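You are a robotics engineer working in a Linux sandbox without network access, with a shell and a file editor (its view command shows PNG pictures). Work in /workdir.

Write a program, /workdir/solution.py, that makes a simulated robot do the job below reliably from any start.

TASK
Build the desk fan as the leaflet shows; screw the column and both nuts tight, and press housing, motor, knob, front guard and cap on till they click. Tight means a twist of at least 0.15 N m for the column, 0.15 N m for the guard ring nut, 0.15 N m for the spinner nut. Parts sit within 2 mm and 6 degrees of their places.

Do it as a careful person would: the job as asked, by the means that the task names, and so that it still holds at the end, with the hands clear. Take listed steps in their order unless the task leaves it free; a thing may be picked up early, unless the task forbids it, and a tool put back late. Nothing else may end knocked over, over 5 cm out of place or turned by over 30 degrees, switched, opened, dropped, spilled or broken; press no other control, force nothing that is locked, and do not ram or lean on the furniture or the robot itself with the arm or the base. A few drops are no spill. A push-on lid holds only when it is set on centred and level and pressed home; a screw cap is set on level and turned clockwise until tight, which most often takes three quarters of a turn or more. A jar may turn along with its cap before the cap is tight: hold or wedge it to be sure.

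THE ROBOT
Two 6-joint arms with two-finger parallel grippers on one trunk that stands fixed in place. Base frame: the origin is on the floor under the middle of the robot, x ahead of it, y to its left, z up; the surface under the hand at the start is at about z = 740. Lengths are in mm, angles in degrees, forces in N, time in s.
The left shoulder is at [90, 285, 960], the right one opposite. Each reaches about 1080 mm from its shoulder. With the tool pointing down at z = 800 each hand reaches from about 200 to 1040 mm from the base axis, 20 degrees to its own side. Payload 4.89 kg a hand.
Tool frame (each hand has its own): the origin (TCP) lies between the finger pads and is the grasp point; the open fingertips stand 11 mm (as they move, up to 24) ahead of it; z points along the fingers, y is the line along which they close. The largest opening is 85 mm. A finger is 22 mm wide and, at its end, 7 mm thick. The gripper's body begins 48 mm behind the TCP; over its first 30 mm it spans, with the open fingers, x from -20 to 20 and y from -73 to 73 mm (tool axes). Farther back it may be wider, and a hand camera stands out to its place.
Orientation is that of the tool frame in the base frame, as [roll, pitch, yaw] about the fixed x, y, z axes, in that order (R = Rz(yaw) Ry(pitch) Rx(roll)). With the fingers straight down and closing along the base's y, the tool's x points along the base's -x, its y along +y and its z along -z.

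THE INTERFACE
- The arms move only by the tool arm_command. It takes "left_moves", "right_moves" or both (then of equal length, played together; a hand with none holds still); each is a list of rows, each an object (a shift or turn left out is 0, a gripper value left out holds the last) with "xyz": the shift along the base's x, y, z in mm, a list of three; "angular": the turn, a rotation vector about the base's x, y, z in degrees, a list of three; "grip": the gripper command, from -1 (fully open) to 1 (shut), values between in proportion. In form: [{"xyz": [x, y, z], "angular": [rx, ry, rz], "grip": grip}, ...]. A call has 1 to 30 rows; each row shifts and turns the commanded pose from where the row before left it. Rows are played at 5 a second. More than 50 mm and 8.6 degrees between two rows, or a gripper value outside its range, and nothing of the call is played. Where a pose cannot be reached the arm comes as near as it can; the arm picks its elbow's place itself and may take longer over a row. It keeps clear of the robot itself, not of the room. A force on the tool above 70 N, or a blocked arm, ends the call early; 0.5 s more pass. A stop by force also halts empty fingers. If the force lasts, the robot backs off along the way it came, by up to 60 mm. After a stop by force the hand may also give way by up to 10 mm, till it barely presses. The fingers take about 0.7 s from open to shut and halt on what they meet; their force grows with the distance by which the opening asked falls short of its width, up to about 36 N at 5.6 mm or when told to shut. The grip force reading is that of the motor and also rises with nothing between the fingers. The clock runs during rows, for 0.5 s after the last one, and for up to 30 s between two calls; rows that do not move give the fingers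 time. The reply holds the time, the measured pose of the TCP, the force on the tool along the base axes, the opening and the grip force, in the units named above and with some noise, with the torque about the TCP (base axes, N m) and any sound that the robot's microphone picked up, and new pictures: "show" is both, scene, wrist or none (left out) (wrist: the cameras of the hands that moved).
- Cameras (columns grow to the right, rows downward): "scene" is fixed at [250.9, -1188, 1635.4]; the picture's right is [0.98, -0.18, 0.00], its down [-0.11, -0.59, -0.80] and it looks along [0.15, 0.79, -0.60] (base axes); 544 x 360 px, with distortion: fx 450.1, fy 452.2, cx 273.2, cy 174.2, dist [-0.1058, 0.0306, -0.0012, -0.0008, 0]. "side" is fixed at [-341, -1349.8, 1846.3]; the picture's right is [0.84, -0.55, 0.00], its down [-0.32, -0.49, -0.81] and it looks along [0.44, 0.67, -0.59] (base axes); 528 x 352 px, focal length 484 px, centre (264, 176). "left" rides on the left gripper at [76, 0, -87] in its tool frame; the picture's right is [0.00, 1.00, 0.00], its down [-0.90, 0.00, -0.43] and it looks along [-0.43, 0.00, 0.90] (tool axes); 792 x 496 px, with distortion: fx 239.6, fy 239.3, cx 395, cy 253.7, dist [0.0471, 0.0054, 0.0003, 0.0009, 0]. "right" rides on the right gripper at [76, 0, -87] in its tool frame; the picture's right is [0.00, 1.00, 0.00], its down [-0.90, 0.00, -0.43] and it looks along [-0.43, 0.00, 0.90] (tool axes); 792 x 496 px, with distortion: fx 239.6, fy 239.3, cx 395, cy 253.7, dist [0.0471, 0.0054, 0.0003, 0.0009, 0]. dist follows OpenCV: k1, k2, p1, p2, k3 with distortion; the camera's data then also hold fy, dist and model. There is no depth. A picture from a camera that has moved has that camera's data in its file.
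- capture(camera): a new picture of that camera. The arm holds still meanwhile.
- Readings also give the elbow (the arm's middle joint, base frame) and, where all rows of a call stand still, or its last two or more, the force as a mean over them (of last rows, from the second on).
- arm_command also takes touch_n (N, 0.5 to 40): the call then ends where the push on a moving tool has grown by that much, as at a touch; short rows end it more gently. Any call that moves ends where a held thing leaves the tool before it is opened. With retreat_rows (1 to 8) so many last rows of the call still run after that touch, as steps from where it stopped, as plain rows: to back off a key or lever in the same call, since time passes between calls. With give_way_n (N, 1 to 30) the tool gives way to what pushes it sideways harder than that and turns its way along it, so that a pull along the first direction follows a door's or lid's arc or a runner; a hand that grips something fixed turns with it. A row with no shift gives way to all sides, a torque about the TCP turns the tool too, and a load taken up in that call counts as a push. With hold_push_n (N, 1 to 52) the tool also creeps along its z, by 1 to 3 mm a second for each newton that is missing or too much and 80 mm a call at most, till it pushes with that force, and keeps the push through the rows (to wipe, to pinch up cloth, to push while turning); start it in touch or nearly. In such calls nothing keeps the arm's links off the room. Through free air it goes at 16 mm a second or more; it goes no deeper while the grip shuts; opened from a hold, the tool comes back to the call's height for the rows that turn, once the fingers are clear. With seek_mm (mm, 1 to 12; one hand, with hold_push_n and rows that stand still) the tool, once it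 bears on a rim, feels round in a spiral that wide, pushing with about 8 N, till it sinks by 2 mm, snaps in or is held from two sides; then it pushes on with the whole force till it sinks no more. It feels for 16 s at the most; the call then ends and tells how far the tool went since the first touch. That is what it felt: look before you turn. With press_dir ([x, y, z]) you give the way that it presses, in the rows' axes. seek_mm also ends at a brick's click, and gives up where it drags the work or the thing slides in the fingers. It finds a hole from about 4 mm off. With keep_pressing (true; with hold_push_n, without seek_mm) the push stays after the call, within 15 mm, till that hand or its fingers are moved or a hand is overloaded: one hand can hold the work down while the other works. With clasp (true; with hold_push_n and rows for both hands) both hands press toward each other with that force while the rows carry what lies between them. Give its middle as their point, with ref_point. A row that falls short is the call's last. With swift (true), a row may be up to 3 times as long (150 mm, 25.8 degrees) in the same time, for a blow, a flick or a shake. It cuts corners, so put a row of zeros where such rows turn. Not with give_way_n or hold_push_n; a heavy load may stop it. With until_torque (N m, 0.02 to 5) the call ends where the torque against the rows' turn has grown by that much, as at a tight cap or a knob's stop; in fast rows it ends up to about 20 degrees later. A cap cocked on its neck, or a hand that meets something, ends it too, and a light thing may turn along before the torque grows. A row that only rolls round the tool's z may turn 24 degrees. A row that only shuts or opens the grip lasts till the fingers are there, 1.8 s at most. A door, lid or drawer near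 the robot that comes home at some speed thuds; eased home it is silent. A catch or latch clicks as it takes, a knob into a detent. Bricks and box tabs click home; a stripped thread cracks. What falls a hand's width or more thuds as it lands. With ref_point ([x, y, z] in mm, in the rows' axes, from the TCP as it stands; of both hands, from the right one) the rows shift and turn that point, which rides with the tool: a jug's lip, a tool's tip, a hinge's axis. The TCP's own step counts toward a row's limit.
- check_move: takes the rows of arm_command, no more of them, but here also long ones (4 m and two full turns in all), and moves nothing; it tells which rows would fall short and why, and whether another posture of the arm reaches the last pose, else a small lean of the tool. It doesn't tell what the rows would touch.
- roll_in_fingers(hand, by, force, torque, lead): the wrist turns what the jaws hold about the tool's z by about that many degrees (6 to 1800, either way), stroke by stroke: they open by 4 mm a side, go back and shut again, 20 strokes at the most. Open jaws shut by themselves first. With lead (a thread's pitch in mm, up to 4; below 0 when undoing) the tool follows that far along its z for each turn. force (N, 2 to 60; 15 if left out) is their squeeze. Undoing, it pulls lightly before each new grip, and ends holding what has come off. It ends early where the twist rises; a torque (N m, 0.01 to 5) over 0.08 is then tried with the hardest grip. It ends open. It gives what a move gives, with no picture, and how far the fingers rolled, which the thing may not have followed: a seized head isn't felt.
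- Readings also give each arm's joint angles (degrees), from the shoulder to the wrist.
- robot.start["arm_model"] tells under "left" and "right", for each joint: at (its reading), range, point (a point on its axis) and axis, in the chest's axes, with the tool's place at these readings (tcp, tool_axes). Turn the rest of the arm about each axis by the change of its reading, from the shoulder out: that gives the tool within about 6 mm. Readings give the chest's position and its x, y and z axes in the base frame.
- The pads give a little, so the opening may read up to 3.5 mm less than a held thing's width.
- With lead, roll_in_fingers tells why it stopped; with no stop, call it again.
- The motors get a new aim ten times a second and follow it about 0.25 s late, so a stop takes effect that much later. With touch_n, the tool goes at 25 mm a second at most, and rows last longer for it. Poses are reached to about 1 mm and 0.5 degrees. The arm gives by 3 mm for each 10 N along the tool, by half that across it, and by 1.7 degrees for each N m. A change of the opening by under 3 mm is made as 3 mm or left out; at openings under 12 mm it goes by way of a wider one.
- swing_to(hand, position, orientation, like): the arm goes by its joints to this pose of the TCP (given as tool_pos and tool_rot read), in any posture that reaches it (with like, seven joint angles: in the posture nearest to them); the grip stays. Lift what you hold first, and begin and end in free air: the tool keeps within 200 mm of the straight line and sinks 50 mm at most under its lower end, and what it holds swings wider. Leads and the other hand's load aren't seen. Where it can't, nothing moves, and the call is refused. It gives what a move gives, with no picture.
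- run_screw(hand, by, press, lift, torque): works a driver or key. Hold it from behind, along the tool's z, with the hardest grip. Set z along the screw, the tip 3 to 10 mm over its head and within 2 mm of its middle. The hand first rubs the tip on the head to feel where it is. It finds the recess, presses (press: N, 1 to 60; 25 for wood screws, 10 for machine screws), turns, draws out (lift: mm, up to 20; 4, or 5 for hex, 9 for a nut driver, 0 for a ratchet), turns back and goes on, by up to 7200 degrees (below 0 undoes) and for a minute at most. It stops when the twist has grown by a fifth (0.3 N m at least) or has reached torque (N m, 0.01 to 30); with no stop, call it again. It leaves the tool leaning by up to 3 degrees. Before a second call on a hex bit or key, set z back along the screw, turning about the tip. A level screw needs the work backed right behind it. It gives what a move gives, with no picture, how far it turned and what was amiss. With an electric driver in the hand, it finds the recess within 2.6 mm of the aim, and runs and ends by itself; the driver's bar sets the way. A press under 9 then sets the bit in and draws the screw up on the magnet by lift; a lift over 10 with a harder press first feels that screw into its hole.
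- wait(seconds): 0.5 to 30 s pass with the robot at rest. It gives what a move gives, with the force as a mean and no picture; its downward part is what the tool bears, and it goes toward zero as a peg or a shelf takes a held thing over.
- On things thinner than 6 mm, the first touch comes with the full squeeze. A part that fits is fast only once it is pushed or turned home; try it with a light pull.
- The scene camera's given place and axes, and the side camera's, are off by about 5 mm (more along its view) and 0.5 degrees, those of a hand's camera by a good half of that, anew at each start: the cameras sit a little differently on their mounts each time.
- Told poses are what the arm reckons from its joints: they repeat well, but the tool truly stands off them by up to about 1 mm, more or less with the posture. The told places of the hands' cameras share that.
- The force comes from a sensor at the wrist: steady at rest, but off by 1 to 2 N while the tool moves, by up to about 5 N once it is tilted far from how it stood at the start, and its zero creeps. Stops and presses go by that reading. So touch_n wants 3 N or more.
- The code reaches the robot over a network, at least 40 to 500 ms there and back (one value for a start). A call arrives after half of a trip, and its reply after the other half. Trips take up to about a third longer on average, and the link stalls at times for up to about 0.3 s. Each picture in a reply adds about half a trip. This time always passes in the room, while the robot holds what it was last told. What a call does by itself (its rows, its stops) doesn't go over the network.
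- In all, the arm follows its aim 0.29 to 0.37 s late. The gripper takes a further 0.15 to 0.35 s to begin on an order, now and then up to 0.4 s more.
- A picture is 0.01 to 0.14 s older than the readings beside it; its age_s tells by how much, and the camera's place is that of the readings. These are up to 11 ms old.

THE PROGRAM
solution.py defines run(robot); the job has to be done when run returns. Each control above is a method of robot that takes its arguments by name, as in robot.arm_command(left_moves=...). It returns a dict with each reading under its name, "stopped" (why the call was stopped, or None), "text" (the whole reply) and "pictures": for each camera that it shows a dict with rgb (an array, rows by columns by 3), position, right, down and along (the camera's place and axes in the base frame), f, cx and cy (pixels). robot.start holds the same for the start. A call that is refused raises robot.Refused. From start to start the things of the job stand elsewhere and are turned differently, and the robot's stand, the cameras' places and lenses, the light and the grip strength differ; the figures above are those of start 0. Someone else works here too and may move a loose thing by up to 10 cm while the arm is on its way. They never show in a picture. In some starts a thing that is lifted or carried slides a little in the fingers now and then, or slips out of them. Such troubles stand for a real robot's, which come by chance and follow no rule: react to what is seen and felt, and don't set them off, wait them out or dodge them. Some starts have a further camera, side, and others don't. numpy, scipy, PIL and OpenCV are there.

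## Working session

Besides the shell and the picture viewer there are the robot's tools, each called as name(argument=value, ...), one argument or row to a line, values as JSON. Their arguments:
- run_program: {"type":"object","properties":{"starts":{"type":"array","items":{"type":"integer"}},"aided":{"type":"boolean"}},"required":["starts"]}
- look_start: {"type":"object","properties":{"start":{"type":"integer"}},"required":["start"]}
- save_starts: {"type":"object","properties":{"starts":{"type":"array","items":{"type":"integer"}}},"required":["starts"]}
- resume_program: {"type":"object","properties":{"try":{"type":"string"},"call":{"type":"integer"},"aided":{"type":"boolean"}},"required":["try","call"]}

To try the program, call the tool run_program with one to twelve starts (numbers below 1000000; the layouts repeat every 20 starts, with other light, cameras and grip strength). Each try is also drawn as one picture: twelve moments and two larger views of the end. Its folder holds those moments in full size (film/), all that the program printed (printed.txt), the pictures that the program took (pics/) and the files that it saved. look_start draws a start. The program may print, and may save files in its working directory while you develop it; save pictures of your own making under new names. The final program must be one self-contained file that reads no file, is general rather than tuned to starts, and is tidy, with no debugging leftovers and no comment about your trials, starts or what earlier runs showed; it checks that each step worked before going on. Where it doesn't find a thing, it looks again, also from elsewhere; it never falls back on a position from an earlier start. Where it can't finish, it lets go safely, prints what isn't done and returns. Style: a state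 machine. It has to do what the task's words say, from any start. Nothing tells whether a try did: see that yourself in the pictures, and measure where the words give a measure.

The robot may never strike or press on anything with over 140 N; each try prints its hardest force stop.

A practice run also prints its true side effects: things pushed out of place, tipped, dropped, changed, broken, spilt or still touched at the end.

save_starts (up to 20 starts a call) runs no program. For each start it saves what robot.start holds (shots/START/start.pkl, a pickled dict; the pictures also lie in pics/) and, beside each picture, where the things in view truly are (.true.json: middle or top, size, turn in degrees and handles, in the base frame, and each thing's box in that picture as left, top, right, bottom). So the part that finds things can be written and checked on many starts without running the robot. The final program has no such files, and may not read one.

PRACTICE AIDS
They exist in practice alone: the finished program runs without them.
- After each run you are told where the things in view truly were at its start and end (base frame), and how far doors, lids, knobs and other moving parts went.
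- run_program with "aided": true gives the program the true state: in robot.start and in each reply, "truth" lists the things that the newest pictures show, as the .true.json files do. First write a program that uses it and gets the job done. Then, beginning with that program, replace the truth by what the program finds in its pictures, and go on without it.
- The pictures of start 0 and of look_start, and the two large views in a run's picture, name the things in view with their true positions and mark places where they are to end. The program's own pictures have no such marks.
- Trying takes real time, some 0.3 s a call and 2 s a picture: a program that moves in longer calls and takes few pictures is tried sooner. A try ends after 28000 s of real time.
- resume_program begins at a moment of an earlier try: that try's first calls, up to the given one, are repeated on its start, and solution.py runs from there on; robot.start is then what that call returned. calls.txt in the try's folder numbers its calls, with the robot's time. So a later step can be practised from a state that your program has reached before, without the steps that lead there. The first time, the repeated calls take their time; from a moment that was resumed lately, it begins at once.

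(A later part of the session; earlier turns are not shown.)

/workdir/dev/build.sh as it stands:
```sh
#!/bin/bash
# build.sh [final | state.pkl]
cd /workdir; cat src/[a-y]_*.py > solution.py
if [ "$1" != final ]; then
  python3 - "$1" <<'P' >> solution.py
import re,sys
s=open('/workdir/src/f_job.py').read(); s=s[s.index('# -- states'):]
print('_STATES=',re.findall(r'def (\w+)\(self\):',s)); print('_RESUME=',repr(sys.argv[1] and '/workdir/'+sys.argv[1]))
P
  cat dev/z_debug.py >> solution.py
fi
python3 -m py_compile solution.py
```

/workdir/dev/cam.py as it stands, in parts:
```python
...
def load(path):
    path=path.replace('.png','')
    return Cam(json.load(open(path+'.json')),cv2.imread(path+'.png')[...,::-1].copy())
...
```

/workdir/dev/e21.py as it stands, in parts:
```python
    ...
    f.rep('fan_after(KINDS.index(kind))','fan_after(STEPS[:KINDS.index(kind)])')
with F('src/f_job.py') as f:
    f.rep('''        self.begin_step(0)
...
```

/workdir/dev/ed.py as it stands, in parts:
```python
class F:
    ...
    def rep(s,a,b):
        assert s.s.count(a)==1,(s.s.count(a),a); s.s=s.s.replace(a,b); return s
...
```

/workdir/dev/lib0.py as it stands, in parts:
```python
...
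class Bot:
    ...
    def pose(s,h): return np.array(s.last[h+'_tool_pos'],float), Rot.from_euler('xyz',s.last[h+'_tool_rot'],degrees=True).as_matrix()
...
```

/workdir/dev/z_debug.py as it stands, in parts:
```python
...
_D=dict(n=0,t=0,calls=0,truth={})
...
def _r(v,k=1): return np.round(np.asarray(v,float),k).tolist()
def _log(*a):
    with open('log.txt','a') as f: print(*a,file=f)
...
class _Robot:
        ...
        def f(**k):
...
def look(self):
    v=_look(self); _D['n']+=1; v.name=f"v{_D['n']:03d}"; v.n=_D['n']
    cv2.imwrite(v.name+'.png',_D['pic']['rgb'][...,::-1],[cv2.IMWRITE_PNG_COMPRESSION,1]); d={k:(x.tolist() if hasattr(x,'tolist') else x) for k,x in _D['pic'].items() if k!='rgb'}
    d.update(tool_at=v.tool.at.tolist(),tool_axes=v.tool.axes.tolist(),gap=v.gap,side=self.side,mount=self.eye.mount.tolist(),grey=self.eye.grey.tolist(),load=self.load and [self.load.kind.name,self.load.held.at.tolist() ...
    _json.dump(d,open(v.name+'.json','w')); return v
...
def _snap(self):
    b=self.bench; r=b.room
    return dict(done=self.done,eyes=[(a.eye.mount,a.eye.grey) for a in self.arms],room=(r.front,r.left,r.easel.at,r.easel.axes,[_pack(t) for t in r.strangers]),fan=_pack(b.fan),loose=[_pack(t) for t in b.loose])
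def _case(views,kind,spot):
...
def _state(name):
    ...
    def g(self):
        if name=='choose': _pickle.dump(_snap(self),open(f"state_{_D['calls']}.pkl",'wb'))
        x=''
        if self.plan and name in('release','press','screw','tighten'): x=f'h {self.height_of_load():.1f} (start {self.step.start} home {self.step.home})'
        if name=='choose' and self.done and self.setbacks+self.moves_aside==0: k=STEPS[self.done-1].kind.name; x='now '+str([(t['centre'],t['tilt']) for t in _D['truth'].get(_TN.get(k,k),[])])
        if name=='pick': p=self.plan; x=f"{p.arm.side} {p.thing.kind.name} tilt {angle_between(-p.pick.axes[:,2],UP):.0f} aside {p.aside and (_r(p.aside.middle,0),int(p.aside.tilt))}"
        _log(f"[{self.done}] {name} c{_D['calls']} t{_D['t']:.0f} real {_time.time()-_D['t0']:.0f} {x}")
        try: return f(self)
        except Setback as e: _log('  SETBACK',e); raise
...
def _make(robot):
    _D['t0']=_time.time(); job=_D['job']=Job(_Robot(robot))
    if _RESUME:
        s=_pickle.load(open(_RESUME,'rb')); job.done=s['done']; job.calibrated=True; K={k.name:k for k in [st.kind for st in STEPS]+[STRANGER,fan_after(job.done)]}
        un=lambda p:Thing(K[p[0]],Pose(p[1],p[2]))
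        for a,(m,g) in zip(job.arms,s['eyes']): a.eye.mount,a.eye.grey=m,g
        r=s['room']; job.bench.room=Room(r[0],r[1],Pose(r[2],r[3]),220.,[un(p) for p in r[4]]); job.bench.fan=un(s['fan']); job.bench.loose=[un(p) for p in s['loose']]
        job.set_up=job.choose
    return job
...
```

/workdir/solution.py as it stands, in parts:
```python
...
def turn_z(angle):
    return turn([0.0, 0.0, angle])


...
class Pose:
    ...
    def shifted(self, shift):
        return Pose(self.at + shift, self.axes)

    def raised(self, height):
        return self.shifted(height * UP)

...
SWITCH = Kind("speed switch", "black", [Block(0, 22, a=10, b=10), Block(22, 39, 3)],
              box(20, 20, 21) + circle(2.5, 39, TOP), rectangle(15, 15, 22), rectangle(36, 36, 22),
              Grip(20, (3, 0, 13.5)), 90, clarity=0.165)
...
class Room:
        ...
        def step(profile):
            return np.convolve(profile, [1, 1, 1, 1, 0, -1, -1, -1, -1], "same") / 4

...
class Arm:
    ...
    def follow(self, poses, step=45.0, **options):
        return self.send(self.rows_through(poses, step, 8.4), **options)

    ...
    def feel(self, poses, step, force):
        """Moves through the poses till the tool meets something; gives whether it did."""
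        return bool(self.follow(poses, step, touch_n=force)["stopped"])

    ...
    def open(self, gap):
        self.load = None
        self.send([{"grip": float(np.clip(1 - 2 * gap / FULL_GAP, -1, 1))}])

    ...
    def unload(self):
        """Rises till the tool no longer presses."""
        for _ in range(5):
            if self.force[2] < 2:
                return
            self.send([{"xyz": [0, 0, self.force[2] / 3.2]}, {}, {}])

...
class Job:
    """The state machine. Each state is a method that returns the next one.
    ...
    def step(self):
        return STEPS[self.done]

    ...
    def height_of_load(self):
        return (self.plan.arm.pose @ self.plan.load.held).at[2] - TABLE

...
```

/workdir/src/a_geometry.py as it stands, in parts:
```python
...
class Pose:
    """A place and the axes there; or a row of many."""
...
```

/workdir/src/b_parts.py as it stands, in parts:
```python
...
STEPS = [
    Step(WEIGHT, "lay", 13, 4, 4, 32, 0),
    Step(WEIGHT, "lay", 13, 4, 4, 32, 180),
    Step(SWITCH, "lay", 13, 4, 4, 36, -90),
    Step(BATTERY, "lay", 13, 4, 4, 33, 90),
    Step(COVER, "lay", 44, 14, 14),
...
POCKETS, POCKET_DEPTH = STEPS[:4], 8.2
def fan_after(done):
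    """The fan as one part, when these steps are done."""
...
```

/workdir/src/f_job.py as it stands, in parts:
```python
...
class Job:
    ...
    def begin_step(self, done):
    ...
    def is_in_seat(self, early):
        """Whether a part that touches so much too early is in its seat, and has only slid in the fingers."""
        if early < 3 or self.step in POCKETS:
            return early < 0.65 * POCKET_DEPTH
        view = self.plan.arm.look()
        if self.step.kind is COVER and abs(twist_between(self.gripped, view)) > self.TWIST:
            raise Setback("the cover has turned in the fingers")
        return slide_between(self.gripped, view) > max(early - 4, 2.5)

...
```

```bash
cd /workdir && cat src/c_whereabouts.py; cat dev/h_inj.py dev/inj.sh dev/h_seat.py dev/h_stuck.py dev/off.py
```

```text
# ---------------------------------------------------------------- a part that lies anyhow

CUBE_TURNS = Rotation.create_group("O").as_matrix()
FLIP = turn([0, 180, 0])


def spread_ways(count):
    """Unit vectors, evenly over the sphere."""
    z, angle = 1 - (2 * np.arange(count) + 1) / count, np.arange(count) * np.pi * (3 - 5 ** 0.5)
    return np.c_[np.sqrt(1 - z * z) * np.cos(angle), np.sqrt(1 - z * z) * np.sin(angle), z]


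def drawn(weights, count):
    """So many indices, spread by their weights, in an order of which each start is spread too."""
    sums = np.cumsum(weights, dtype=float)
    return np.searchsorted(sums, (np.arange(count) * (5 ** 0.5 - 1) / 2 + 0.3) % 1 * sums[-1])


@lru_cache(maxsize=2)
class Looks:
    """For each way from which a part may be seen: points on its edges, within it and beside it."""

    WAYS = spread_ways(220)
    COUNT = 160

    def __init__(self, kind):
        solid = [block for block in kind.blocks if block.solid]
        lines = joined([block.lines() for block in solid] + list(kind.holes))
        normals = unit(lines.points * (1, 1, 0)) * (lines.roles == WALL)[:, None]
        within = np.vstack([block.grown(-2.5).lines().points for block in solid
                            if block.high - block.low > 6 and block.a + block.radius > 5])
        beside = np.vstack([block.grown(4.5).lines().points for block in solid])
        self.flesh = within[drawn(np.ones(len(within)), 40)]
        if not kind.tumbles:
            within, beside = kind.filled.points, kind.empty.points
            self.flesh = joined(circle((block.radius + (block.inner or 0.4 * block.radius)) / 2,
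                                       (block.low + block.high) / 2, count=16) for block in kind.blocks).points
        steps = np.geomspace(1.5, 2 * kind.reach + kind.height, 24)[:, None, None]
        rows = []
        for way in self.WAYS:
            shown = np.linalg.norm(np.cross(lines.tangents, way), axis=1)
            shown *= np.abs(normals @ unit(way * (1, 1, 0))) < 0.13
            shown[shown > 0] *= kind.distance(lines.points[shown > 0] + steps * way, True).min(0) > -0.5
            free = kind.distance(beside + np.vstack([steps, -steps]) * way, not kind.tumbles).min(0) > 2
            edges = drawn(shown, self.COUNT)
            rows.append((lines.points[edges], lines.tangents[edges], within[drawn(np.ones(len(within)), self.COUNT)],
                         beside[drawn(free + 1e-6, self.COUNT)], shown.sum()))
        self.edges, self.tangents, self.within, self.beside, self.amount = (np.float32(column) for column in zip(*rows))
        self.amount /= self.amount.mean()


class Sight:
    """A view, turned toward a spot and freed of distortion, with the depth of what is known to be there."""

    FOCUS, HALF = 240.0, 210
    BLURS = (3.0, 1.7, 0.7)

    def __init__(self, view, spot, kind, things):
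        self.kind, eye = kind, view.camera().at
        along = unit(spot - eye)
        right = unit(np.cross(view.camera().axes[:, 1], along))
        self.camera = Pose(eye, np.c_[right, np.cross(along, right), along])
        steps = (np.arange(2 * self.HALF) - self.HALF) / self.FOCUS
        rays = np.dstack([*np.meshgrid(steps, steps), np.ones((len(steps),) * 2)]) @ self.camera.axes.T
        pixels = view.project(eye + 200 * rays)
        tones, shows = view.tones(pixels), cv2.erode(view.shows(pixels).astype(np.uint8), np.ones((5, 5), np.uint8))
        depths = cv2.resize(self.depths(rays[1::3, 1::3], things), shows.shape, interpolation=cv2.INTER_NEAREST)
        depths = cv2.dilate(depths, np.ones((3, 3), np.uint8)) * shows
        colour, edges = colour_of(tones, kind.colour).astype(np.float32), np.dstack(edges_of(tones)) * shows[..., None]
        self.maps = [np.dstack([cv2.GaussianBlur(edges, (0, 0), blur) * np.hypot(1, blur / 1.1),
                                cv2.GaussianBlur(colour, (0, 0), blur), depths]).astype(np.float32)
                     for blur in self.BLURS]
        self.hints = cv2.GaussianBlur(np.linalg.norm(edges, axis=-1) * colour, (0, 0), 0.7 * kind.reach)

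    def depths(self, rays, things):
        """How far each ray goes till it meets the table or one of the things."""
        eye, stretch = self.camera.at, np.linalg.norm(rays, axis=-1)
        depths = (eye[2] - TABLE) / np.maximum(-rays[..., 2], 0.05)
        for thing in things:
            near = np.linalg.norm(np.cross(rays, thing.centre - eye), axis=-1) / stretch < thing.kind.girth
            depth = max(length(thing.centre - eye) - thing.kind.girth, 20) / stretch[near]
            for _ in range(30):
                gap = thing.kind.distance(thing.pose.local(eye + depth[:, None] * rays[near]), True)
                depth = np.minimum(depth + gap / stretch[near], 2000)
            depths[near] = np.minimum(depths[near], np.where(gap < 1.5, depth, np.inf))
        return depths.astype(np.float32)

    def sample(self, source, local):
        pixels = (local[..., :2] * (self.FOCUS / np.maximum(local[..., 2:], 1)) + self.HALF).astype(np.float32)
        return cv2.remap(source, pixels, None, cv2.INTER_LINEAR)

    def evidence(self, poses, level, count):
        """For each pose: the edge, the colour within and the colour beside, each as a sum and what it could be."""
        looks, maps = Looks(self.kind), self.maps[level]
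        poses = Pose(np.float32(self.camera.local(poses.at)), np.float32(self.camera.axes.T @ poses.axes))
        ways = np.argmax(-(poses.place_each(self.kind.centre[None]) @ poses.axes)[:, 0] @ looks.WAYS.T, axis=1)
        local = poses.place_each(looks.edges[ways, :count])
        tangents = looks.tangents[ways, :count] @ poses.axes.swapaxes(1, 2)
        x, y = np.moveaxis(tangents[..., :2] - local[..., :2] * (tangents[..., 2:] / local[..., 2:]), -1, 0)
        cos, sin, _, depth = np.moveaxis(self.sample(maps, local), -1, 0)
        seen = (local[..., 2] < depth + 3) * looks.amount[ways, None]
        edge = np.clip(((y * y - x * x) * cos - 2 * x * y * sin) / (x * x + y * y + 1e-6), -0.15, 0.7)
        sums = [(edge * seen).mean(1), seen.mean(1)]
        for points, slack in ((looks.within, 0), (looks.beside, 20)):
            local = poses.place_each(points[ways, :count // 2])
            _, _, colour, depth = np.moveaxis(self.sample(maps, local), -1, 0)
            seen = local[..., 2] < depth + slack
            sums += [(colour * seen).mean(1), seen.mean(1)]
        return np.array(sums)


def turned_about(poses, pivot, turns):
    """The poses, each turned about a point of its own."""
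    axes = turns @ poses.axes
    return Pose(poses.at + (poses.axes - axes) @ pivot, axes)


class Finder:
    """Searches views of a spot for a part in any pose: on the table, on other things or in its seat."""

    RANGE = 115.0
    SURE, LIKELY, POSSIBLE = 0.68, 0.5, 0.33    # scores; a part in plain sight has about 1
    LIKE_THE_FAN = 0.48                         # what an empty seat may score for a part of its own colour
    HALF_HIDDEN = 0.25                          # what a part in its seat scores less

    def __init__(self, views, kind, spot, room, things):
        self.kind, self.spot, self.dice = kind, spot, np.random.default_rng(0)
        self.things = [thing for thing in things
                       if length((thing.centre - spot)[:2]) < 2 * self.RANGE and thing.kind is not STRANGER]
        self.relief = Relief(room, self.things)
        self.sights = [Sight(view, spot, kind, self.things) for view in views]

    def likeness(self, poses, level, count):
        """How well the views show the part at each of the poses."""
        sums = np.hstack([np.mean([sight.evidence(batch, level, count) for sight in self.sights], 0)
                          for batch in poses.batches()])
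        within, beside = sums[2::2] / (sums[3::2] + 0.02)
        colour = within * (1 - 0.5 * beside * (self.kind.colour != "grey"))
        return np.maximum(sums[0], 0) / (sums[1] + 0.8) * colour / self.kind.clarity

    def guesses(self, count):
        """Poses in which the part may have come to rest."""
        kind, dice = self.kind, self.dice
        places = (self.spot + dice.uniform(-self.RANGE, self.RANGE, (30000, 3))) * (1, 1, 0)
        places[:, 2] = TABLE + 12 + (dice.random(len(places)) < 0.6) * (self.relief.under(places) - TABLE)
        hints = sum(sight.sample(sight.hints, sight.camera.local(places)[None])[0] for sight in self.sights)
        places = places[drawn(np.minimum(hints, np.percentile(hints, 99)) ** 2 + 1e-9, count)]
        tilts = dice.normal(0, 50 if kind.tumbles else 16, (count, 3)) * (1, 1, 0) * (dice.random((count, 1)) < 0.55)
        spins = dice.uniform(0, 360, (count, 1)) * UP
        axes = (Rotation.from_rotvec(tilts, degrees=True) * Rotation.from_rotvec(spins, degrees=True)).as_matrix()
        axes = np.float32(axes @ dice.choice(CUBE_TURNS if kind.tumbles else [np.eye(3), np.eye(3), FLIP], count))
        poses = Pose(np.float32((places - axes @ kind.centre) * (1, 1, 0)), axes)
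        hull, rests = np.float32(kind.hull[drawn(np.ones(len(kind.hull)), 48)]), []
        for points in (batch.place_each(hull) for batch in poses.batches()):
            rests.append(np.c_[TABLE - points[..., 2].min(1), (self.relief.under(points) - points[..., 2]).max(1)])
        on_table, on_things = np.vstack(rests).T
        return poses.shifted(np.where(places[:, 2] > TABLE + 12, on_things, on_table)[:, None] * UP)

    def refined(self, poses, level, count, steps, tries, free=(1, 1, 1, 1, 1, 1), floor=TABLE - 1):
        """The poses, each moved by chance steps to where the part shows best, and their scores.

        free tells which shifts and turns are tried.
        """
        kind, scores, rows = self.kind, self.likeness(poses, level, count), np.arange(len(poses.at))
        for step in steps:
            shape = (2, len(rows) * tries)
            shifts, turns = step * self.dice.normal(size=(*shape, 3)) * (self.dice.random((*shape, 1)) < 0.7)
            turns = Rotation.from_rotvec(turns * free[3:] * 1.5 / kind.girth).as_matrix()
            tried = turned_about(poses[rows.repeat(tries)], kind.centre, turns).shifted(shifts * free[:3])
            sunk = floor - tried.at[:, 2] - (tried.axes[:, 2] @ kind.hull.T).min(1)
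            tried = tried.shifted(np.maximum(sunk, 0)[:, None] * UP)
            results = self.likeness(tried, level, count)
            best = rows * tries + results.reshape(-1, tries).argmax(1)
            better = results[best] > scores
            poses.at[better], poses.axes[better] = tried.at[best[better]], tried.axes[best[better]]
            scores = np.maximum(scores, results[best])
        flesh = poses.place_each(Looks(kind).flesh)
        for thing in self.things:
            scores *= (1 - (thing.kind.distance(thing.pose.local(flesh), kind.tumbles) < 0).mean(1)) ** 3
        return poses, scores

    def distinct(self, poses, scores, count):
        """So many of the best poses, all different and not all in one place."""
        order = np.argsort(-scores)[:8000]
        marks = self.kind.centre + 15 * np.array([(0, 0, 0), UP, (0, bool(self.kind.period), 0)])
        ends = poses[order].place_each(marks)
        chosen, scores = [], scores[order] + 1e-6
        while scores.any() and len(chosen) < count:
            best = np.argmax(scores)
            gaps = np.linalg.norm(ends - ends[best], axis=-1)
            scores = scores * (gaps.max(1) > 5) * 0.3 ** ((gaps[:, 0] < 35) / count)
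            chosen.append(order[best])
        return poses[chosen]

    def try_seats(self, seats):
        """The part as it shows best close to each of the poses, of which the first is the lowest."""
        poses, free, floor = row_of(seats), (0.6, 0.6, 1, 0.5, 0.5, 1), seats[0].at[2] - 2.5
        poses, _ = self.refined(poses, 1, 64, (1.5, 1, 1), 12, free, floor)
        poses, _ = self.refined(poses, 2, 160, (1, 0.7, 0.7, 0.5, 0.3), 24, free, floor)
        least = self.LIKE_THE_FAN if self.kind.colour in ("beige", "brown") else self.POSSIBLE
        return [Thing(self.kind, poses[k], score + self.HALF_HIDDEN, True)
                for k, score in enumerate(self.likeness(poses, 2, 160)) if score > least]

    def shows_upright(self, seat):
        """Whether the part shows in its pocket, and better so than with one edge on the pocket's wall."""
        body, poses = self.kind.blocks[0], [seat]
        for edge in np.array([(body.a, 0, 0), (-body.a, 0, 0), (0, body.b, 0), (0, -body.b, 0)]):
            axes = turn(np.degrees(np.arcsin(POCKET_DEPTH / 2 / length(edge))) * np.cross(UP, unit(edge)))
            poses.append(seat @ Pose(edge - 2 * unit(edge) - axes @ edge, axes))
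        _, scores = self.refined(row_of(poses), 2, 160, (1, 0.7, 0.5, 0.3), 30, (1, 1, 0, 0, 0, 0.5))
        return scores[0] > max(self.POSSIBLE, *scores[1:])

    def shows_cap_reversed(self, pose):
        """Whether the cap's hollow, told by the edges inside its rim, is at the other end than this pose has it."""
        votes = 0.0
        for sight in self.sights:
            facing = unit(pose.local(sight.camera.at) - CAP.centre)[2]
            local = sight.camera.local(pose.place(circle(16.7, 12 * (facing > 0)).points))
            cos, sin, _, depth = sight.sample(sight.maps[2], local[None])[0].T
            edges = np.hypot(cos, sin)[local[:, 2] < depth]
            if abs(facing) > 0.5 and len(edges):
                votes += np.sign(facing) * len(edges) * (min(edges.mean(), 0.24) - 0.12)
        return votes > 0

    def find(self):
        """The part where it shows best, or None."""
        kind, poses = self.kind, self.guesses(90000)
        poses = self.distinct(poses, self.likeness(poses, 0, 24), 400)
        poses = self.distinct(*self.refined(poses, 0, 32, (3, 3, 2, 2), 12), 80)
        poses = self.distinct(*self.refined(poses, 1, 64, (2, 2, 1.5, 1, 1), 16), 10)
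        body = (kind.blocks[0].low + kind.blocks[0].high) / 2 * UP
        rolls = CUBE_TURNS if kind.tumbles else [FLIP, *map(turn_z, range(0, 360, 8))]
        twins = [turned_about(pose, body, pose.axes @ roll @ pose.axes.T) for pose in poses[:3] for roll in rolls]
        poses = self.distinct(*self.refined(row_of([*poses, *twins]), 1, 64, (1.5, 1, 1), 12), 14)
        poses, scores = self.refined(poses, 2, 160, (1, 1, 0.7, 0.7, 0.7, 0.5, 0.5, 0.3, 0.3), 30)
        thing = Thing(kind, poses[np.argmax(scores)], scores.max(), True)
        if (kind.reversible and thing.tilt > 90) or (kind is CAP and self.shows_cap_reversed(thing.pose)):
            thing.pose = thing.pose @ Pose(2 * kind.centre, FLIP)
        if thing.tilt < 12 and thing.pose.at[2] < TABLE + 4:
            poses, scores = self.refined(row_of([upright(*thing.middle, thing.yaw)]), 2, 160, (1, 0.5, 0.3), 40,
                                         (1, 1, 0, 0, 0, 1))
            if scores[0] > 0.85 * thing.score:
                thing.pose = poses[0]
        return thing if thing.score > self.POSSIBLE else None


def slide_between(before, after):
    """How far the held part has slid along the fingers, by how its edges have moved between two views."""
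    kind, held, looks = before.load.kind, before.load.held, Looks(before.load.kind)
    edges = looks.edges[np.argmax(looks.WAYS @ unit(held.local(CAMERA_IN_TOOL) - kind.centre))]
    points = held.place(edges.repeat(16, 0) + np.random.default_rng(0).uniform(-1.5, 1.5, (16 * len(edges), 3)))
    slides = np.arange(-2, 10, 0.4)
    first, second = (view.sample(view.project(view.tool.place(points + moves[:, None, None] * UP)),
                                 view.edges_beside_fingers())
                     for view, moves in ((before, np.zeros(1)), (after, slides)))
    return slides[np.argmax((second * first * np.linalg.norm(first, axis=-1, keepdims=True)).sum((1, 2)))]


def twist_between(before, after):
    """How far the held cover has turned, by where its hole shows darkest against the lid in two views."""
    angles, found = np.arange(-20, 20, 0.25), []
    for view, slide in ((before, 0), (after, slide_between(before, after))):
        poses = row_of(view.tool @ view.load.held.raised(slide) @ upright(0, 0, 0, angle) for angle in angles)
        lid, hole = (view.tones(view.project(poses.place_each(circle(radius, 20, y=-36, count=24).points))).mean((1, 2))
                     for radius in (5, 3.2))
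        found.append(angles[np.argmax(lid - hole)])
    return found[1] - found[0]



_RATE=float(_RATE); _send=Arm.send
def send(self,rows,**o):
    job=_D['job']; rng=_D.setdefault('rng',np.random.default_rng(int(abs(self.robot.start['left_tool_pos'][1])*10)+_SEED))
    fr=_sys._getframe(1); st=set()
    while fr: st.add(fr.f_code.co_name); fr=fr.f_back
    if self.load and job.plan and st&{'carry','move_aside','set_down'} and len(rows)>1 and 'unload' not in st and job.setbacks<3:
        low=(self.pose@self.load.held).place(self.load.kind.hull)[:,2].min()-TABLE
        for k,r in enumerate(rows[:27]):
            low+=r.get('xyz',[0,0,0])[2]
            if rng.random()<_RATE*(0.2 if low<40 else 1):
                name=self.load.kind.name; w=self.load.width; self.load=None
                rows=[dict(x) for x in rows[:k+3]]; rows[k]['grip']=float(max(1-2*(w+8)/85,-1))
                try: _send(self,rows,**{a:b for a,b in o.items() if a!='show'}); _send(self,[{},{}])
                except Setback: pass
                _log(f'  INJ {name} from {low:.0f} at {_r(self.pose.at-job.bench.fan.middle,0)}')
                raise Setback(f'the {name} was dropped')
    return _send(self,rows,**o)
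Arm.send=send
#!/bin/bash
# inj.sh rate seed [state]
cd /workdir/dev; ./build.sh $3; echo "_RATE=$1; _SEED=$2" >> ../solution.py; cat h_inj.py >> ../solution.py

_adv=Job.advance
def _probe(job,views,tag):
    b=job.bench; st=job.step; f=Finder(views,st.kind,job.seat.at+15*UP,b.room,b.things())
    T=f.try_seats([job.seat.raised(r) for r in np.linspace(0,st.entry-st.home,8)])
    T=[t for t in T if job.rise_in_seat(t) is not None]; t=max(T,key=lambda t:t.score,default=None)
    _case(views,st.kind,job.seat.at+15*UP); _os.rename(f"case_{_D['n']:03d}.pkl",f"seat_{tag}_{job.done:02d}.pkl")
    _log('SEAT',tag,job.done,st.kind.name,len(views),t and f'{t.score:.2f} rise {job.rise_in_seat(t):.1f} tilt {t.tilt:.0f}')
def advance(self):
    seated=Thing(self.step.kind,self.seat); self.bench.loose.append(seated)
    try: views=self.look_round(self.seat.at+15*UP)
    finally: self.bench.loose.remove(seated)
    _probe(self,views,'in'); r=_adv(self)
    if self.done<15: _probe(self,views,'out')
    return r
Job.advance=advance

_trav=Job.travel
def travel(self,arm,goals,into=()):
    rng=_D.setdefault('rng',np.random.default_rng(int(abs(self.robot.start['left_tool_pos'][1])*10)))
    if self.calibrated and self.setbacks<2 and self.done<15 and rng.random()<0.09:
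        p=arm.pose.at; n=len(arm.trail); self.back_out(arm)
        _log(f'  STUCK {arm.side} load {arm.load and arm.load.kind.name} from {_r(p,0)} to {_r(arm.pose.at,0)} trail {n}->{len(arm.trail)}')
        raise Setback('forced')
    return _trav(self,arm,goals,into)
Job.travel=travel
import sys,glob,json,time,pickle; sys.path.insert(0,'/workdir/dev')
import numpy as np,cv2
from lay import layout
src=''.join(open(f).read() for f in sorted(glob.glob('/workdir/src/[a-y]_*.py')))
import types
S=types.ModuleType('S'); sys.modules['S']=S; exec(compile(src,'S','exec'),S.__dict__); globals().update({k:v for k,v in S.__dict__.items() if not k.startswith('__')})
TN={'fan':'desk fan base','motor':'desk fan motor'}; BASE=fan_after(0); ALLK=[BASE]+KINDS
def loadview(f,eye,gap=85,held=None):
    f=f.replace('.png',''); d=json.load(open(f+'.json')); d['rgb']=cv2.imread(f+'.png')[...,::-1]
    r,dn,al=(np.array(d[k]) for k in ('right','down','along'))
    if 'tool_at' in d: tool=Pose(np.array(d['tool_at']),np.array(d['tool_axes'])); gap=d['gap']
    else:
        x=-0.902*dn-0.431*al; z=-0.431*dn+0.902*al; R=np.c_[x,r,z]; tool=Pose(np.array(d['position'])-R@CAMERA_IN_TOOL,R)
    return View(eye,d,tool,gap,held)
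def survey(k):
    D=glob.glob(f'/workdir/runs/01[89]_start{k}')[0]; eyes={h:Eye() for h in SIDES}; V=[]
    for h in SIDES:
        v=[loadview(f,eyes[h]) for f in sorted(glob.glob(f'{D}/sv*_{h}.png'))]; V+=v
    room=Room.seen_in(V); pts=np.array([(room.front+x,y,TABLE) for x in range(30,400,12) for y in range(-450,450,12)],float)
    for e in eyes.values(): e.learn_grey([v for v in V if v.eye is e],pts)
    return eyes,V,room
KN={k.name:k for k in ALLK}
def lv(D,n):
    f=f'{D}/v{n:03d}'; d=json.load(open(f+'.json')); e=Eye(); e.mount=np.array(d['mount']); e.grey=np.array(d['grey'])
    load=d['load'] and Load(KN[d['load'][0]],Pose(np.array(d['load'][1]),np.array(d['load'][2])),0)
    v=loadview(f,e,held=load); v.d=d; return v
def tile(v,outl,c,span,size=300,beside=True):
    uv=v.project(c); s=span*240/length(v.camera().at-c); k=size/2/s
    M=np.array([[k,0,size/2-k*uv[0]],[0,k,size/2-k*uv[1]]]); im=cv2.warpAffine(v.image,M,(size,size),flags=cv2.INTER_CUBIC); im=np.clip(im*1.1,0,255).astype(np.uint8)
    if outl is not None:
      seen=v.snap(outl,2)[0]
      for p in v.project(outl.points[seen]): cv2.circle(im,tuple(np.round((p*k+M[:,2])*8).astype(int)),8,(255,0,0),-1,cv2.LINE_AA,3)
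    return im
def sheet(tiles,w=5):
    tiles=list(tiles)
    while len(tiles)%w: tiles.append(tiles[0]*0)
    cv2.imwrite('/tmp/m.png',np.vstack([np.hstack(tiles[i:i+w]) for i in range(0,len(tiles),w)])[...,::-1])
def cases(pre='024',kind=''):
    import re
    for f in sum([sorted(glob.glob(f'/workdir/runs/{p}*/case_*.pkl')) for p in pre.split(',')],[]):
        c=pickle.load(open(f,'rb'))
        if re.search(kind,c['kind']) and c['truth']:
            c['D']=f.rsplit('/',1)[0]; c['id']=f.split('/')[-2].replace('_start','s')+':'+f[-7:-4]; c['t']=min(c['truth'],key=lambda t:length(np.subtract(t['centre'][:2],c['spot'][:2]))); yield c
def case_world(c):
    K=dict(KN); K.update({k.name:k for k in (STRANGER,fan_after(c['done'] if not c['id'].startswith('024') else 0))}); un=lambda p:Thing(K[p[0]],Pose(p[1],p[2])); r=c['room']
    room=Room(r[0],r[1],Pose(r[2],r[3]),220.,[un(p) for p in r[4]]); return [lv(c['D'],n) for n in c['views']],room,[un(c['fan'])]+[un(p) for p in c['loose']]+room.strangers
```

```bash
cd /workdir/dev && cat > e22.py <<'E'
from ed import F
with F('src/f_job.py') as f:
    f.rep("return early < 0.65 * POCKET_DEPTH","return early < POCKET_DEPTH / 2")
with F('dev/z_debug.py') as f:
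    f.rep("done=_D['job'].done,","done=[STEPS.index(s) for s in _D['job'].done],")
    f.rep("return dict(done=self.done,","return dict(done=[STEPS.index(s) for s in self.done],")
    f.rep("k=STEPS[self.done-1].kind.name","k=self.done[-1].kind.name")
    f.rep('f"[{self.done}] {name}','f"[{len(self.done)}] {name}')
    f.rep("job.done=s['done']; job.calibrated=True;","job.begin_step([STEPS[i] for i in s['done']]); job.calibrated=True;")
    f.rep("Pose(r[2],r[3]),220.,","Pose(r[2],r[3]),")
with F('dev/off.py') as f:
    f.rep("BASE=fan_after(0)","BASE=fan_after([])")
    f.rep("fan_after(c['done'] if not c['id'].startswith('024') else 0)","fan_after(STEPS[:c['done']] if isinstance(c['done'],int) else [STEPS[i] for i in c['done']])")
    f.rep("Pose(r[2],r[3]),220.,","Pose(r[2],r[3]),")
E
cat ed.py; python3 e22.py; grep -n "class Room" -A32 ../src/c_vision.py
```

```text
class F:
    def __init__(s,p): s.p='/workdir/'+p; s.s=open(s.p).read()
    def rep(s,a,b):
        assert s.s.count(a)==1,(s.s.count(a),a); s.s=s.s.replace(a,b); return s
    def between(s,a,b,new):
        i=s.s.index(a); j=s.s.index(b,i) if b else len(s.s); s.s=s.s[:i]+new+s.s[j:]; return s
    def __enter__(s): return s
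    def __exit__(s,t,*a):
        if t is None: open(s.p,'w').write(s.s)
241:class Room:
242-    """The table's front edge, the walls beside and behind it, the leaflet's easel, and another job's corner."""
243-    front: float
244-    left: float
245-    easel: Pose             # middle of its foot; x points under it, y along the foot
246-    strangers: list         # things that are not of this job
247-
248-    EASEL_HALF = 220.0
249-    DEPTH = 660.0
250-    WIDTH = 1230.0          # another job's things lie beyond
251-
252-    @classmethod
253-    def seen_in(cls, views):
254-        chart = Map(views, (130, -700), (1150, 850), 2.5)
255-        tones, known = chart.layer(TABLE, "tones"), chart.layer(TABLE, "known")
256-        xs, ys = chart.grid[0, :, 0], chart.grid[:, 0, 1]
257-
258-        def step(profile):
259-            return np.convolve(profile, [1, 1, 1, 1, 0, -1, -1, -1, -1], "same") / 4
260-
261-        band = np.abs(ys) < 380
262-        greenness = np.median((2 * tones[..., 1] - tones[..., 0] - tones[..., 2])[band], axis=0)
263-        covered = cv2.erode(known[band].all(0).astype(np.uint8), np.ones(9, np.uint8)).ravel() > 0
264-        fall = -step(greenness) * covered * (xs < 650)
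265-        front = xs[np.argmax(fall)] if fall.max() > 0.1 else xs[covered][0]
266-
267-        band = (xs > front + 40) & (xs < front + 350)
268-        blueness = np.median((2 * tones[..., 2] - tones[..., 0])[:, band], axis=1)
269-        covered = cv2.erode((known[:, band].mean(1) > 0.6).astype(np.uint8), np.ones(9, np.uint8)).ravel() > 0
270-        left = ys[np.argmax(step(blueness) * covered * (ys > 520))]
271-
272-        light = cv2.GaussianBlur(tones.mean(-1), (0, 0), 0.7)
273-        rise = np.zeros_like(light)
```

```bash
cd /workdir && cat src/d_arm.py src/e_plan.py | head -420
```

```text
# ---------------------------------------------------------------- the arms

class Setback(Exception):
    """Something did not go as it was meant to."""


@dataclass
class Load:
    """The part in a hand."""
    kind: Kind
    held: Pose              # in the tool's frame
    width: float


def hand_balls(gap):
    """Balls (x, y, z, radius in the tool's frame) that cover the gripper and its camera."""
    tip, inner = tip_ahead(gap), gap / 2
    balls = []
    for s in (-1, 1):
        balls += [(x, s * (inner + 3.5), tip - 3.5, 3.5) for x in (-8, 0, 8)]
        balls += [(x, s * (inner + 6.3), tip - back, 6.3) for x in (-5.5, 5.5) for back in (12, 22, 32)]
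        balls += [(x, s * (inner + 15), tip - 50, 14) for x in (-5, 5)]
        balls += [(0, s * (30 + 0.27 * gap), -64, 22), (0, s * 20, -70, 24)]
        balls += [(82, s * 14, -100, 30)]
    balls += [(0, 0, z, 46) for z in (-105, -140, -175)] + [(48, 0, -125, 30)]
    return np.array(balls, float)


def fingers_down(at, yaw, tilt=0.0):
    """A pose of the tool that points down, tilted about the line along which the fingers close."""
    return Pose(np.array(at, float), turn_z(yaw) @ FINGERS_DOWN @ turn([0, tilt, 0]))


def yaw_of(tool):
    return np.degrees(np.arctan2(-tool.axes[0, 1], tool.axes[1, 1]))


def backed_off(tool, distance):
    return tool.shifted(-distance * tool.axes[..., 2])


def hand_at(tools, gap, load=None):
    """For each pose of a row the balls that cover the hand and what it holds."""
    balls = hand_balls(gap)
    if load:
        balls = np.vstack([balls, np.c_[load.held.place(load.kind.hull), np.zeros(len(load.kind.hull))]])
    points = tools.place_each(balls[:, :3])
    return np.concatenate([points, np.broadcast_to(balls[:, 3:], points.shape[:-1] + (1,))], -1)


class Arm:
    """One arm: its readings, its kinematics, and its moves."""

    def __init__(self, robot, side):
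        self.robot, self.side, self.eye = robot, side, Eye()
        self.load, self.clicked = None, False
        self.trail = []         # the poses through which it has come since it was parked
        model = robot.start["arm_model"][side]
        chest = Pose(np.array(robot.start["chest position"], float), np.array(robot.start["chest axes"], float).T)
        self.used = [k for k, (low, high) in enumerate(model["range"]) if high > low]
        self.zero, self.range, points, axes = (np.array(model[k], float)[self.used]
                                               for k in ("at", "range", "point", "axis"))
        self.points, self.axes = chest.place(points), axes @ chest.axes.T
        self.axes /= np.linalg.norm(self.axes, axis=1, keepdims=True)
        self.home = chest @ Pose(np.array(model["tcp"], float), np.array(model["tool_axes"], float).T)
        self.read(robot.start)
        self.outward = np.sign(self.points[0][1])
        self.park = fingers_down((430, 370 * self.outward, 1200), 0)
        self.parked = self.solve(self.park, spare=-1)

    def read(self, reply):
        self.pose = Pose(np.array(reply[self.side + "_tool_pos"], float),
                         Rotation.from_euler("xyz", reply[self.side + "_tool_rot"], degrees=True).as_matrix())
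        self.joints = np.array(reply[self.side + "_joint angles"], float)[self.used]
        self.force = np.array(reply[self.side + "_force"], float)
        self.gap = float(reply[self.side + "_finger_gap"])

    # -- kinematics

    def chain(self, joints):
        """A point on each joint's axis, the axes, and the tool's pose."""
        at, axes, pivots, directions = np.zeros(3), np.eye(3), [], []
        for point, axis, change in zip(self.points, self.axes, joints - self.zero):
            pivots.append(at + axes @ point)
            directions.append(axes @ axis)
            axes = axes @ turn(axis * change)
            at = pivots[-1] - axes @ point
        return np.array(pivots), np.array(directions), Pose(at, axes) @ self.home

    def solve(self, pose, near=None, spare=1.0):
        """Joint angles for a pose of the tool, or None; spare scales what is kept free of their ranges."""
        joints = (self.joints if near is None else near).copy()
        for _ in range(30):
            pivots, axes, tool = self.chain(joints)
            miss = np.r_[pose.at - tool.at, 200 * np.radians(rotation_vector(pose.axes @ tool.axes.T))]
            if length(miss) < 0.2:
                joints[5] = wrap(joints[5])
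                inside = ((joints > self.range[:, 0] + spare * np.array([4, 4, 10, 4, 4, 8]))
                          & (joints < self.range[:, 1] - spare * np.array([6, 6, 6, 6, 6, 8])))
                return joints if inside.all() and length(pivots[4] - pivots[1]) > 160 + 15 * spare else None
            rates = np.c_[np.cross(axes, tool.at - pivots), 200 * axes]
            change = np.degrees(np.linalg.solve(rates @ rates.T + 25 * np.eye(6), rates @ miss))
            joints += change * min(1, 25 / np.abs(change[:5]).max())
        return None

    def postures(self, poses, near=None, spare=1.0):
        """Joint angles for poses that follow each other, or None."""
        found = []
        for pose in poses:
            joints = self.solve(pose, found[-1] if found else near, spare)
            if joints is None or (found and abs(joints[5] - found[-1][5]) > 180):
                return None
            found.append(joints)
        return found

    def link_balls(self, joints):
        """Balls (x, y, z, radius) that cover the arm up to the wrist, and the tool's pose."""
        pivots, axes, tool = self.chain(joints)
        elbow = pivots[2] + axes[1] * ((pivots[1] - pivots[2]) @ axes[1])
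        wrist = pivots[4] + axes[4] * ((pivots[5] - pivots[4]) @ axes[4])
        links = [(pivots[1], elbow, 7, 65), (pivots[2], pivots[3], 8, 60), (pivots[4], wrist, 3, 62)]
        return np.vstack([np.c_[np.linspace(a, b, count), np.full(count, radius)]
                          for a, b, count, radius in links]), tool

    def all_balls(self, joints):
        """The same with the hand's body."""
        links, tool = self.link_balls(joints)
        hand = hand_at(tool, FULL_GAP)
        return np.vstack([links, hand[hand[:, 3] > 20]])

    # -- moves

    def send(self, rows, **options):
        """Plays rows. Gives the last reply; a stop that the options do not ask for is a setback."""
        for first in range(0, len(rows), 30):
            last = first + 30 >= len(rows)
            extras = {key: value for key, value in options.items() if last or key != "show"}
            reply = self.robot.arm_command(**{self.side + "_moves": rows[first:first + 30]}, **extras)
            self.read(reply)
            self.clicked |= "snap" in reply["text"]
            if reply["stopped"]:
                break
        stopped = reply["stopped"] or ""
        if self.load and ("left the tool" in stopped or self.gap < max(self.load.width - 5, 1)):
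            name, self.load = self.load.kind.name, None
            raise Setback(f"the {name} slipped out of the fingers")
        if stopped and ("blocked" in stopped or not options.keys() & {"touch_n", "until_torque", "seek_mm"}):
            raise Setback(stopped)
        return reply

    def rows_through(self, poses, step, swing):
        """Rows that lead straight from pose to pose, by at most step and swing each."""
        rows = []
        for start, end in zip([self.pose, *poses], poses):
            shift, spin = end.at - start.at, rotation_vector(end.axes @ start.axes.T)
            count = int(np.ceil(max(length(shift) / step, length(spin) / swing) - 1e-4))
            rows += [{"xyz": (shift / count).tolist(), "angular": (spin / count).tolist()} for _ in range(count)]
        return rows or [{}]

    def follow(self, poses, step=45.0, **options):
        return self.send(self.rows_through(poses, step, 8.4), **options)

    def can_follow(self, poses):
        """Whether the robot lets the arm pass; that is in doubt only near its body."""
        if min(pose.at[0] for pose in poses) > 380:
            return True
        rows = self.rows_through(poses[:2] + poses[2:-3:len(poses) // 25 + 1] + poses[-3:], 1000, 180)
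        return "robot's body" not in self.robot.check_move(**{self.side + "_moves": rows})["text"]

    def feel(self, poses, step, force):
        """Moves through the poses till the tool meets something; gives whether it did."""
        return bool(self.follow(poses, step, touch_n=force)["stopped"])

    def settle(self, pose, within=0.35):
        """Takes out what a move has left between the tool and the pose."""
        for _ in range(4):
            miss = pose.at - self.pose.at
            spin = rotation_vector(pose.axes @ self.pose.axes.T)
            if length(miss[:2]) < within and abs(miss[2]) < 3 * within and length(spin) < within:
                return
            if length(miss) > 25 or length(spin) > 6:
                break
            self.send([{"xyz": miss.tolist(), "angular": spin.tolist()}, {}])
        if length(pose.at - self.pose.at) > 2 + within:
            raise Setback("the arm does not get to its place")

    def open(self, gap):
        self.load = None
        self.send([{"grip": float(np.clip(1 - 2 * gap / FULL_GAP, -1, 1))}])

    def shut_on(self, load):
        self.send([{"grip": 1.0}])
        if not load.width - 4 < self.gap < load.width + 3:
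            self.open(max(self.gap, load.width) + 8)
            raise Setback(f"the fingers did not close on the {load.kind.name}")
        self.load = load

    def unload(self):
        """Rises till the tool no longer presses."""
        for _ in range(5):
            if self.force[2] < 2:
                return
            self.send([{"xyz": [0, 0, self.force[2] / 3.2]}, {}, {}])

    def look(self):
        picture = self.send([{}], show="wrist")["pictures"][self.side]
        return View(self.eye, picture, self.pose, self.gap, self.load and replace(self.load))


# ---------------------------------------------------------------- planning

def fitting_grips(kind):
    """The tool's poses on a part, in the part's frame, by which it can be fitted."""
    grip = kind.grip
    centred = not any(grip.tips[:2])
    spins = range(0, 360, 15 if centred or not kind.period else int(kind.period))
    if kind is COVER:
        spins = (*range(15, 166, 15), 255, 270, 285)    # the camera sees its hole
    return row_of([upright(0, 0, 0, spin) @ fingers_down(grip.tips, 0) @ upright(0, 0, -tip_ahead(grip.width), flip)
                   for spin in spins for flip in ((0,) if centred else (0, 180))])


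def pinches(kind, up):
    """The part's width, the way of closing and the points between the pads, for each way to pinch it."""
    level = unit(np.cross(UP, up + (1e-6, 0, 0)) * 1e6)
    for block in kind.blocks:
        half = np.array([block.a, block.b, (block.high - block.low) / 2])
        core = np.linspace(block.low, block.high, 9)[:, None] * UP
        if block.a:
            for way in np.eye(3):
                face = np.array(list(product((-1, -0.5, 0, 0.5, 1), repeat=3))) * half * (1 - way)
                yield 2 * half @ way, way, np.unique(face, axis=0) + core[4]
        elif block.solid and half[2] > 4 and 9 < block.radius < 30:
            for angle in range(0, 180, 15):
                yield 2 * block.radius, turn_z(angle) @ level, core
        elif kind is REAR_GUARD and block.solid and half[2] > 4:
            for angle in range(0, 360, 15):
                way = turn_z(angle) @ level
                yield kind.grip.width, way, core + way * kind.grip.tips[1] - UP


def stances_after(kind, way):
    """The part's own ways that can point up when it is set down from a pinch along this way.

    Each comes with the most by which the tool may lean then.
    The cap does not stay on its edge; it is leant so far over that it tips onto its rim.
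    """
    across = np.cross(way, UP) if abs(way[2]) < 0.5 else np.array([1.0, 0, 0])
    top = np.cross(across, way)
    if kind is CAP:
        return [(UP, 56), (-UP, 56)] + [(unit(side + 0.65 * UP), 76) for side in (across, -across)]
    ups = [top, across, -across, -top] if kind.tumbles else [UP]
    return [(up, 56) for up in ups if up[2] > -0.5 or kind is not MOTOR]


def pinching(width, way, contact, approach):
    """Poses of the tool for a pinch from one side, and how deep the part then sits in the pads."""
    axes = np.c_[np.cross(way, approach), way, approach]
    offsets = np.array(list(product((0, -4, 4, -8, 8, -14, 14), (0,), (12, 8, 5, 2, -1, -4))), float)
    tips = contact.mean(0) + offsets @ axes.T
    x, _, z = np.moveaxis((contact - tips[:, None]) @ axes, -1, 0)
    bite = np.minimum(np.minimum(11 - np.abs(x), -z), 32 + z).max(1)
    return Pose(tips - tip_ahead(width) * approach, np.broadcast_to(axes, (len(tips), 3, 3))), bite


@dataclass
class Grasp:
    cost: float
    load: Load
    gap: float              # the opening on the way to the part
    pick: Pose              # of the tool
    up: np.ndarray = None   # the part's own way that is to point up when it is set aside


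@dataclass
class Plan:
    """How an arm takes a part, and how it puts it into the fan or onto another place of the table."""
    arm: Arm
    thing: Thing
    load: Load
    gap: float
    pick: Pose
    put: Pose               # of the tool
    aside: Thing = None     # the part at that other place
    in_seat: bool = False   # whether it has only to go on from where it is


class Bench:
    """What is known to be where, and the ways of the arms between it all."""

    def __init__(self, arms):
        self.arms, self.room, self.fan, self.loose = arms, None, None, []
        self.suspects = []      # a lost part wherever it may be on the fan
        self.shunned = []       # poses of the tool at which a grasp has failed

    def things(self, without=()):
        known = [self.fan, *self.loose, *self.suspects, *(self.room.strangers if self.room else [])]
        return [thing for thing in known if thing is not None and thing not in without]

    def fan_for(self, kind):
        """The fan as it is when a part of this kind has its turn."""
        return Thing(fan_after(STEPS[:KINDS.index(kind)]), self.fan.pose)

    # -- clearance

    def clearance(self, balls, without=(), table=True):
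        """For each set of balls its least distance from the table, the room and the things."""
        points, radii = balls[..., :3], balls[..., 3]
        least = points[..., 2] - TABLE if table else np.full(radii.shape, 100.0)
        if self.room:
            least = np.minimum(least, self.room.distance(points) - 8)
        for thing in self.things(without):
            near = np.linalg.norm(points - thing.centre, axis=-1) < radii + thing.kind.girth + 30
            if near.any():
                least[near] = np.minimum(least[near], thing.distance(points[near]))
        return (least - radii).min(-1)

    def hand_clearance(self, tools, gap, load=None, without=()):
        return self.clearance(hand_at(row_of(tools), gap, load), without).min()

    def links_are_clear(self, arm, postures, margin):
        return self.clearance(np.vstack([arm.link_balls(joints)[0] for joints in postures])) > margin

    def arms_are_apart(self, arm, postures, parked=False):
        """Whether the arm keeps clear of the other one where that is now, or else where it parks."""
        other = next(other for other in self.arms if other is not arm)
        theirs = other.all_balls(other.parked if parked else other.joints)
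        mine = np.vstack([arm.all_balls(joints) for joints in postures])
        gaps = np.linalg.norm(mine[:, None, :3] - theirs[:, :3], axis=-1) - mine[:, 3:] - theirs[:, 3]
        return gaps.min() > (25 if parked else 10)

    def can_reach(self, arm, tools):
        postures = arm.postures(tools)
        return bool(postures) and self.links_are_clear(arm, postures, 6) and self.arms_are_apart(arm, postures, True)

    # -- ways

    def way_out(self, tool, gap, load=None, without=()):
        """The tool's pose, or one straight back from it or from the fan, above which all is free; or None."""
        if self.fan is None:
            return tool
        least = min(self.hand_clearance([tool], gap, load, without) - 1, 2)
        away = unit((tool.at - self.fan.middle) * (1, 1, 0)) + 0.15 * UP
        for distance, way in product((0, 30, 60, 100, 150), (-tool.axes[:, 2], away)):
            out = tool.shifted(distance * way)
            tools = [tool.shifted(part * way) for part in range(0, distance, 10)]
            tools += [out.raised(rise) for rise in range(0, 260, 12)]
            if self.hand_clearance(tools, gap, load, without) > least:
                return out
        return None

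    def crossings(self, arm, start, end):
        """Ways from above one pose to above another, the best first.

        A load goes as low as is free and, where it can, between the things; an empty hand goes over them all.
        """
        first, last = (arm.solve(pose, spare=-1) for pose in (start, end))
        if first is None or last is None:
            return
        shares = np.linspace(0, 1, 61)
        axes = np.array([arm.chain(first + share * (last - first))[2].axes for share in shares])
        axes[[0, -1]] = start.axes, end.axes
        balls = hand_at(Pose(np.zeros((len(shares), 3)), axes), arm.gap, arm.load)
        under = -(balls[..., 2] - balls[..., 3]).min(-1)
        span = (end.at - start.at) * (1, 1, 0)
        side = np.cross(UP, unit(span + (1e-3, 0, 0)))
        bends = [(0.5, 0), *product((0.1, 0.3, 0.5, 0.7, 0.9), (-200, -150, -110, -70, -35, 35, 70, 110, 150, 200))]
        paths, spans = [], []
        for along, aside in bends:
            corners = np.array([start.at, start.at + along * (end.at - start.at) + aside * side, end.at])
            stations = np.r_[0, np.cumsum(np.linalg.norm(np.diff(corners[:, :2], axis=0), axis=1) + 1e-3)]
            paths.append(np.transpose([np.interp(shares * stations[-1], stations, values) for values in corners.T]))
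            spans.append(stations[-1])
        paths, spans = np.array(paths), np.array(spans)
        heights = np.maximum(TABLE + under + (12 if arm.load else 85),
                             Relief(self.room, self.things()).headroom(paths[..., :2], balls, 12))
        heights[:, [0, -1]] = np.maximum(heights[:, [0, -1]], (start.at[2], end.at[2]) if arm.load else 0)
        heights = np.minimum(np.maximum.accumulate(heights, 1), np.maximum.accumulate(heights[:, ::-1], 1)[:, ::-1])
        costs = spans + heights.max(1)
        if arm.load:
            fall = np.minimum(heights - under - TABLE, 90) + 200 * ~self.room.holds(paths, 25)
            costs += spans * fall.mean(1) / 15
        order, pace = np.argsort(costs), 30 if arm.load else 42
        swing = max(np.abs(last - first)[5], length(rotation_vector(end.axes @ start.axes.T)))
        for rise, step, k in [*product((0, 50, 110, 180), (pace, 12), order[:3]),
                              *product((0, 110, 220), (12,), order[3::2])]:
            stops = np.linspace(0, len(shares) - 1, int(max(spans[k] / step, swing / 8)) + 2)
            stops = np.unique(stops.round().astype(int))
            level = np.maximum(heights[k], min(heights[k, 0], heights[k, -1]) + rise)
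            level = maximum_filter1d(level, 2 * np.diff(stops).max() + 1)
            if not arm.load and step == pace:
                level = np.maximum(level, paths[k, :, 2])
            yield [Pose(np.r_[paths[k, stop, :2], level[stop]], axes[stop]) for stop in stops]

    def route(self, arm, goal, into=()):
        """Poses that lead to the goal, or None; the last two come down on it, and may lead in between things."""
        start = self.way_out(arm.pose, arm.gap, arm.load) or arm.pose
        end = self.way_out(goal, arm.gap, arm.load, into) or goal

        def is_free(poses):
            postures = arm.postures(poses[1:], arm.joints, 0.2)
            return (postures and abs(postures[0][5] - arm.joints[5]) < 180 and self.links_are_clear(arm, postures, -4)
                    and self.hand_clearance(poses[1:-2], arm.gap, arm.load) > -4 and self.arms_are_apart(arm, postures))

        routes = filter(is_free, ([start, *crossing, end, goal] for crossing in self.crossings(arm, start, end)))
        return next(filter(arm.can_follow, chain(islice(routes, 3), islice(routes, 0, None, 5))), None)

    def free_turn(self, arm, way):
        """How far the wrist can turn about the upright tool: anticlockwise for way 1, else clockwise."""
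        step = 10 * way * np.sign(arm.chain(arm.joints)[1][5] @ UP)
        for count in range(1, 36):
            if (abs(arm.joints[5] + count * step) > arm.range[5, 1] - 8
                    or self.hand_clearance([arm.pose.spun(10 * way * count)], arm.gap + 10, None, [self.fan]) < 5):
                break
        return 10 * (count - 1)

    def outlooks(self, arm, spot, yaw, distance, slant=0.0, spread=180):
        """Poses from which the arm's camera sees the spot.

        At best the tool points down at this yaw, and the camera looks so far aslant toward the fingers.
```

```bash
cd /workdir/dev && cat > h_lean.py <<'E'

_ins=Job.insert
def insert(self):
    if self.step.kind is SWITCH and not _D.get('forced'):
        _D['forced']=1; arm=self.plan.arm
        rng=np.random.default_rng(int(abs(self.robot.start['left_tool_pos'][1])*10))
        ang=rng.uniform(0,360); off=turn_z(ang)[0]*rng.uniform(3,6)
        arm.follow([arm.pose.shifted(off)]); arm.feel([arm.pose.raised(-25)],3,4)
        _log(f'  LEAN off {_r(off)} h {self.height_of_load():.1f}')
        arm.unload(); arm.open(arm.load.width+10); arm.follow([arm.pose.raised(30)],12)
        return self.advance
    return _ins(self)
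Job.insert=insert
_ch=Job.choose
def choose(self):
    if len(self.done)>=6: return self.finish
    return _ch(self)
Job.choose=choose
E
./build.sh; cat h_lean.py >> ../solution.py; python3 -m py_compile ../solution.py && echo ok
```

```text
ok
```

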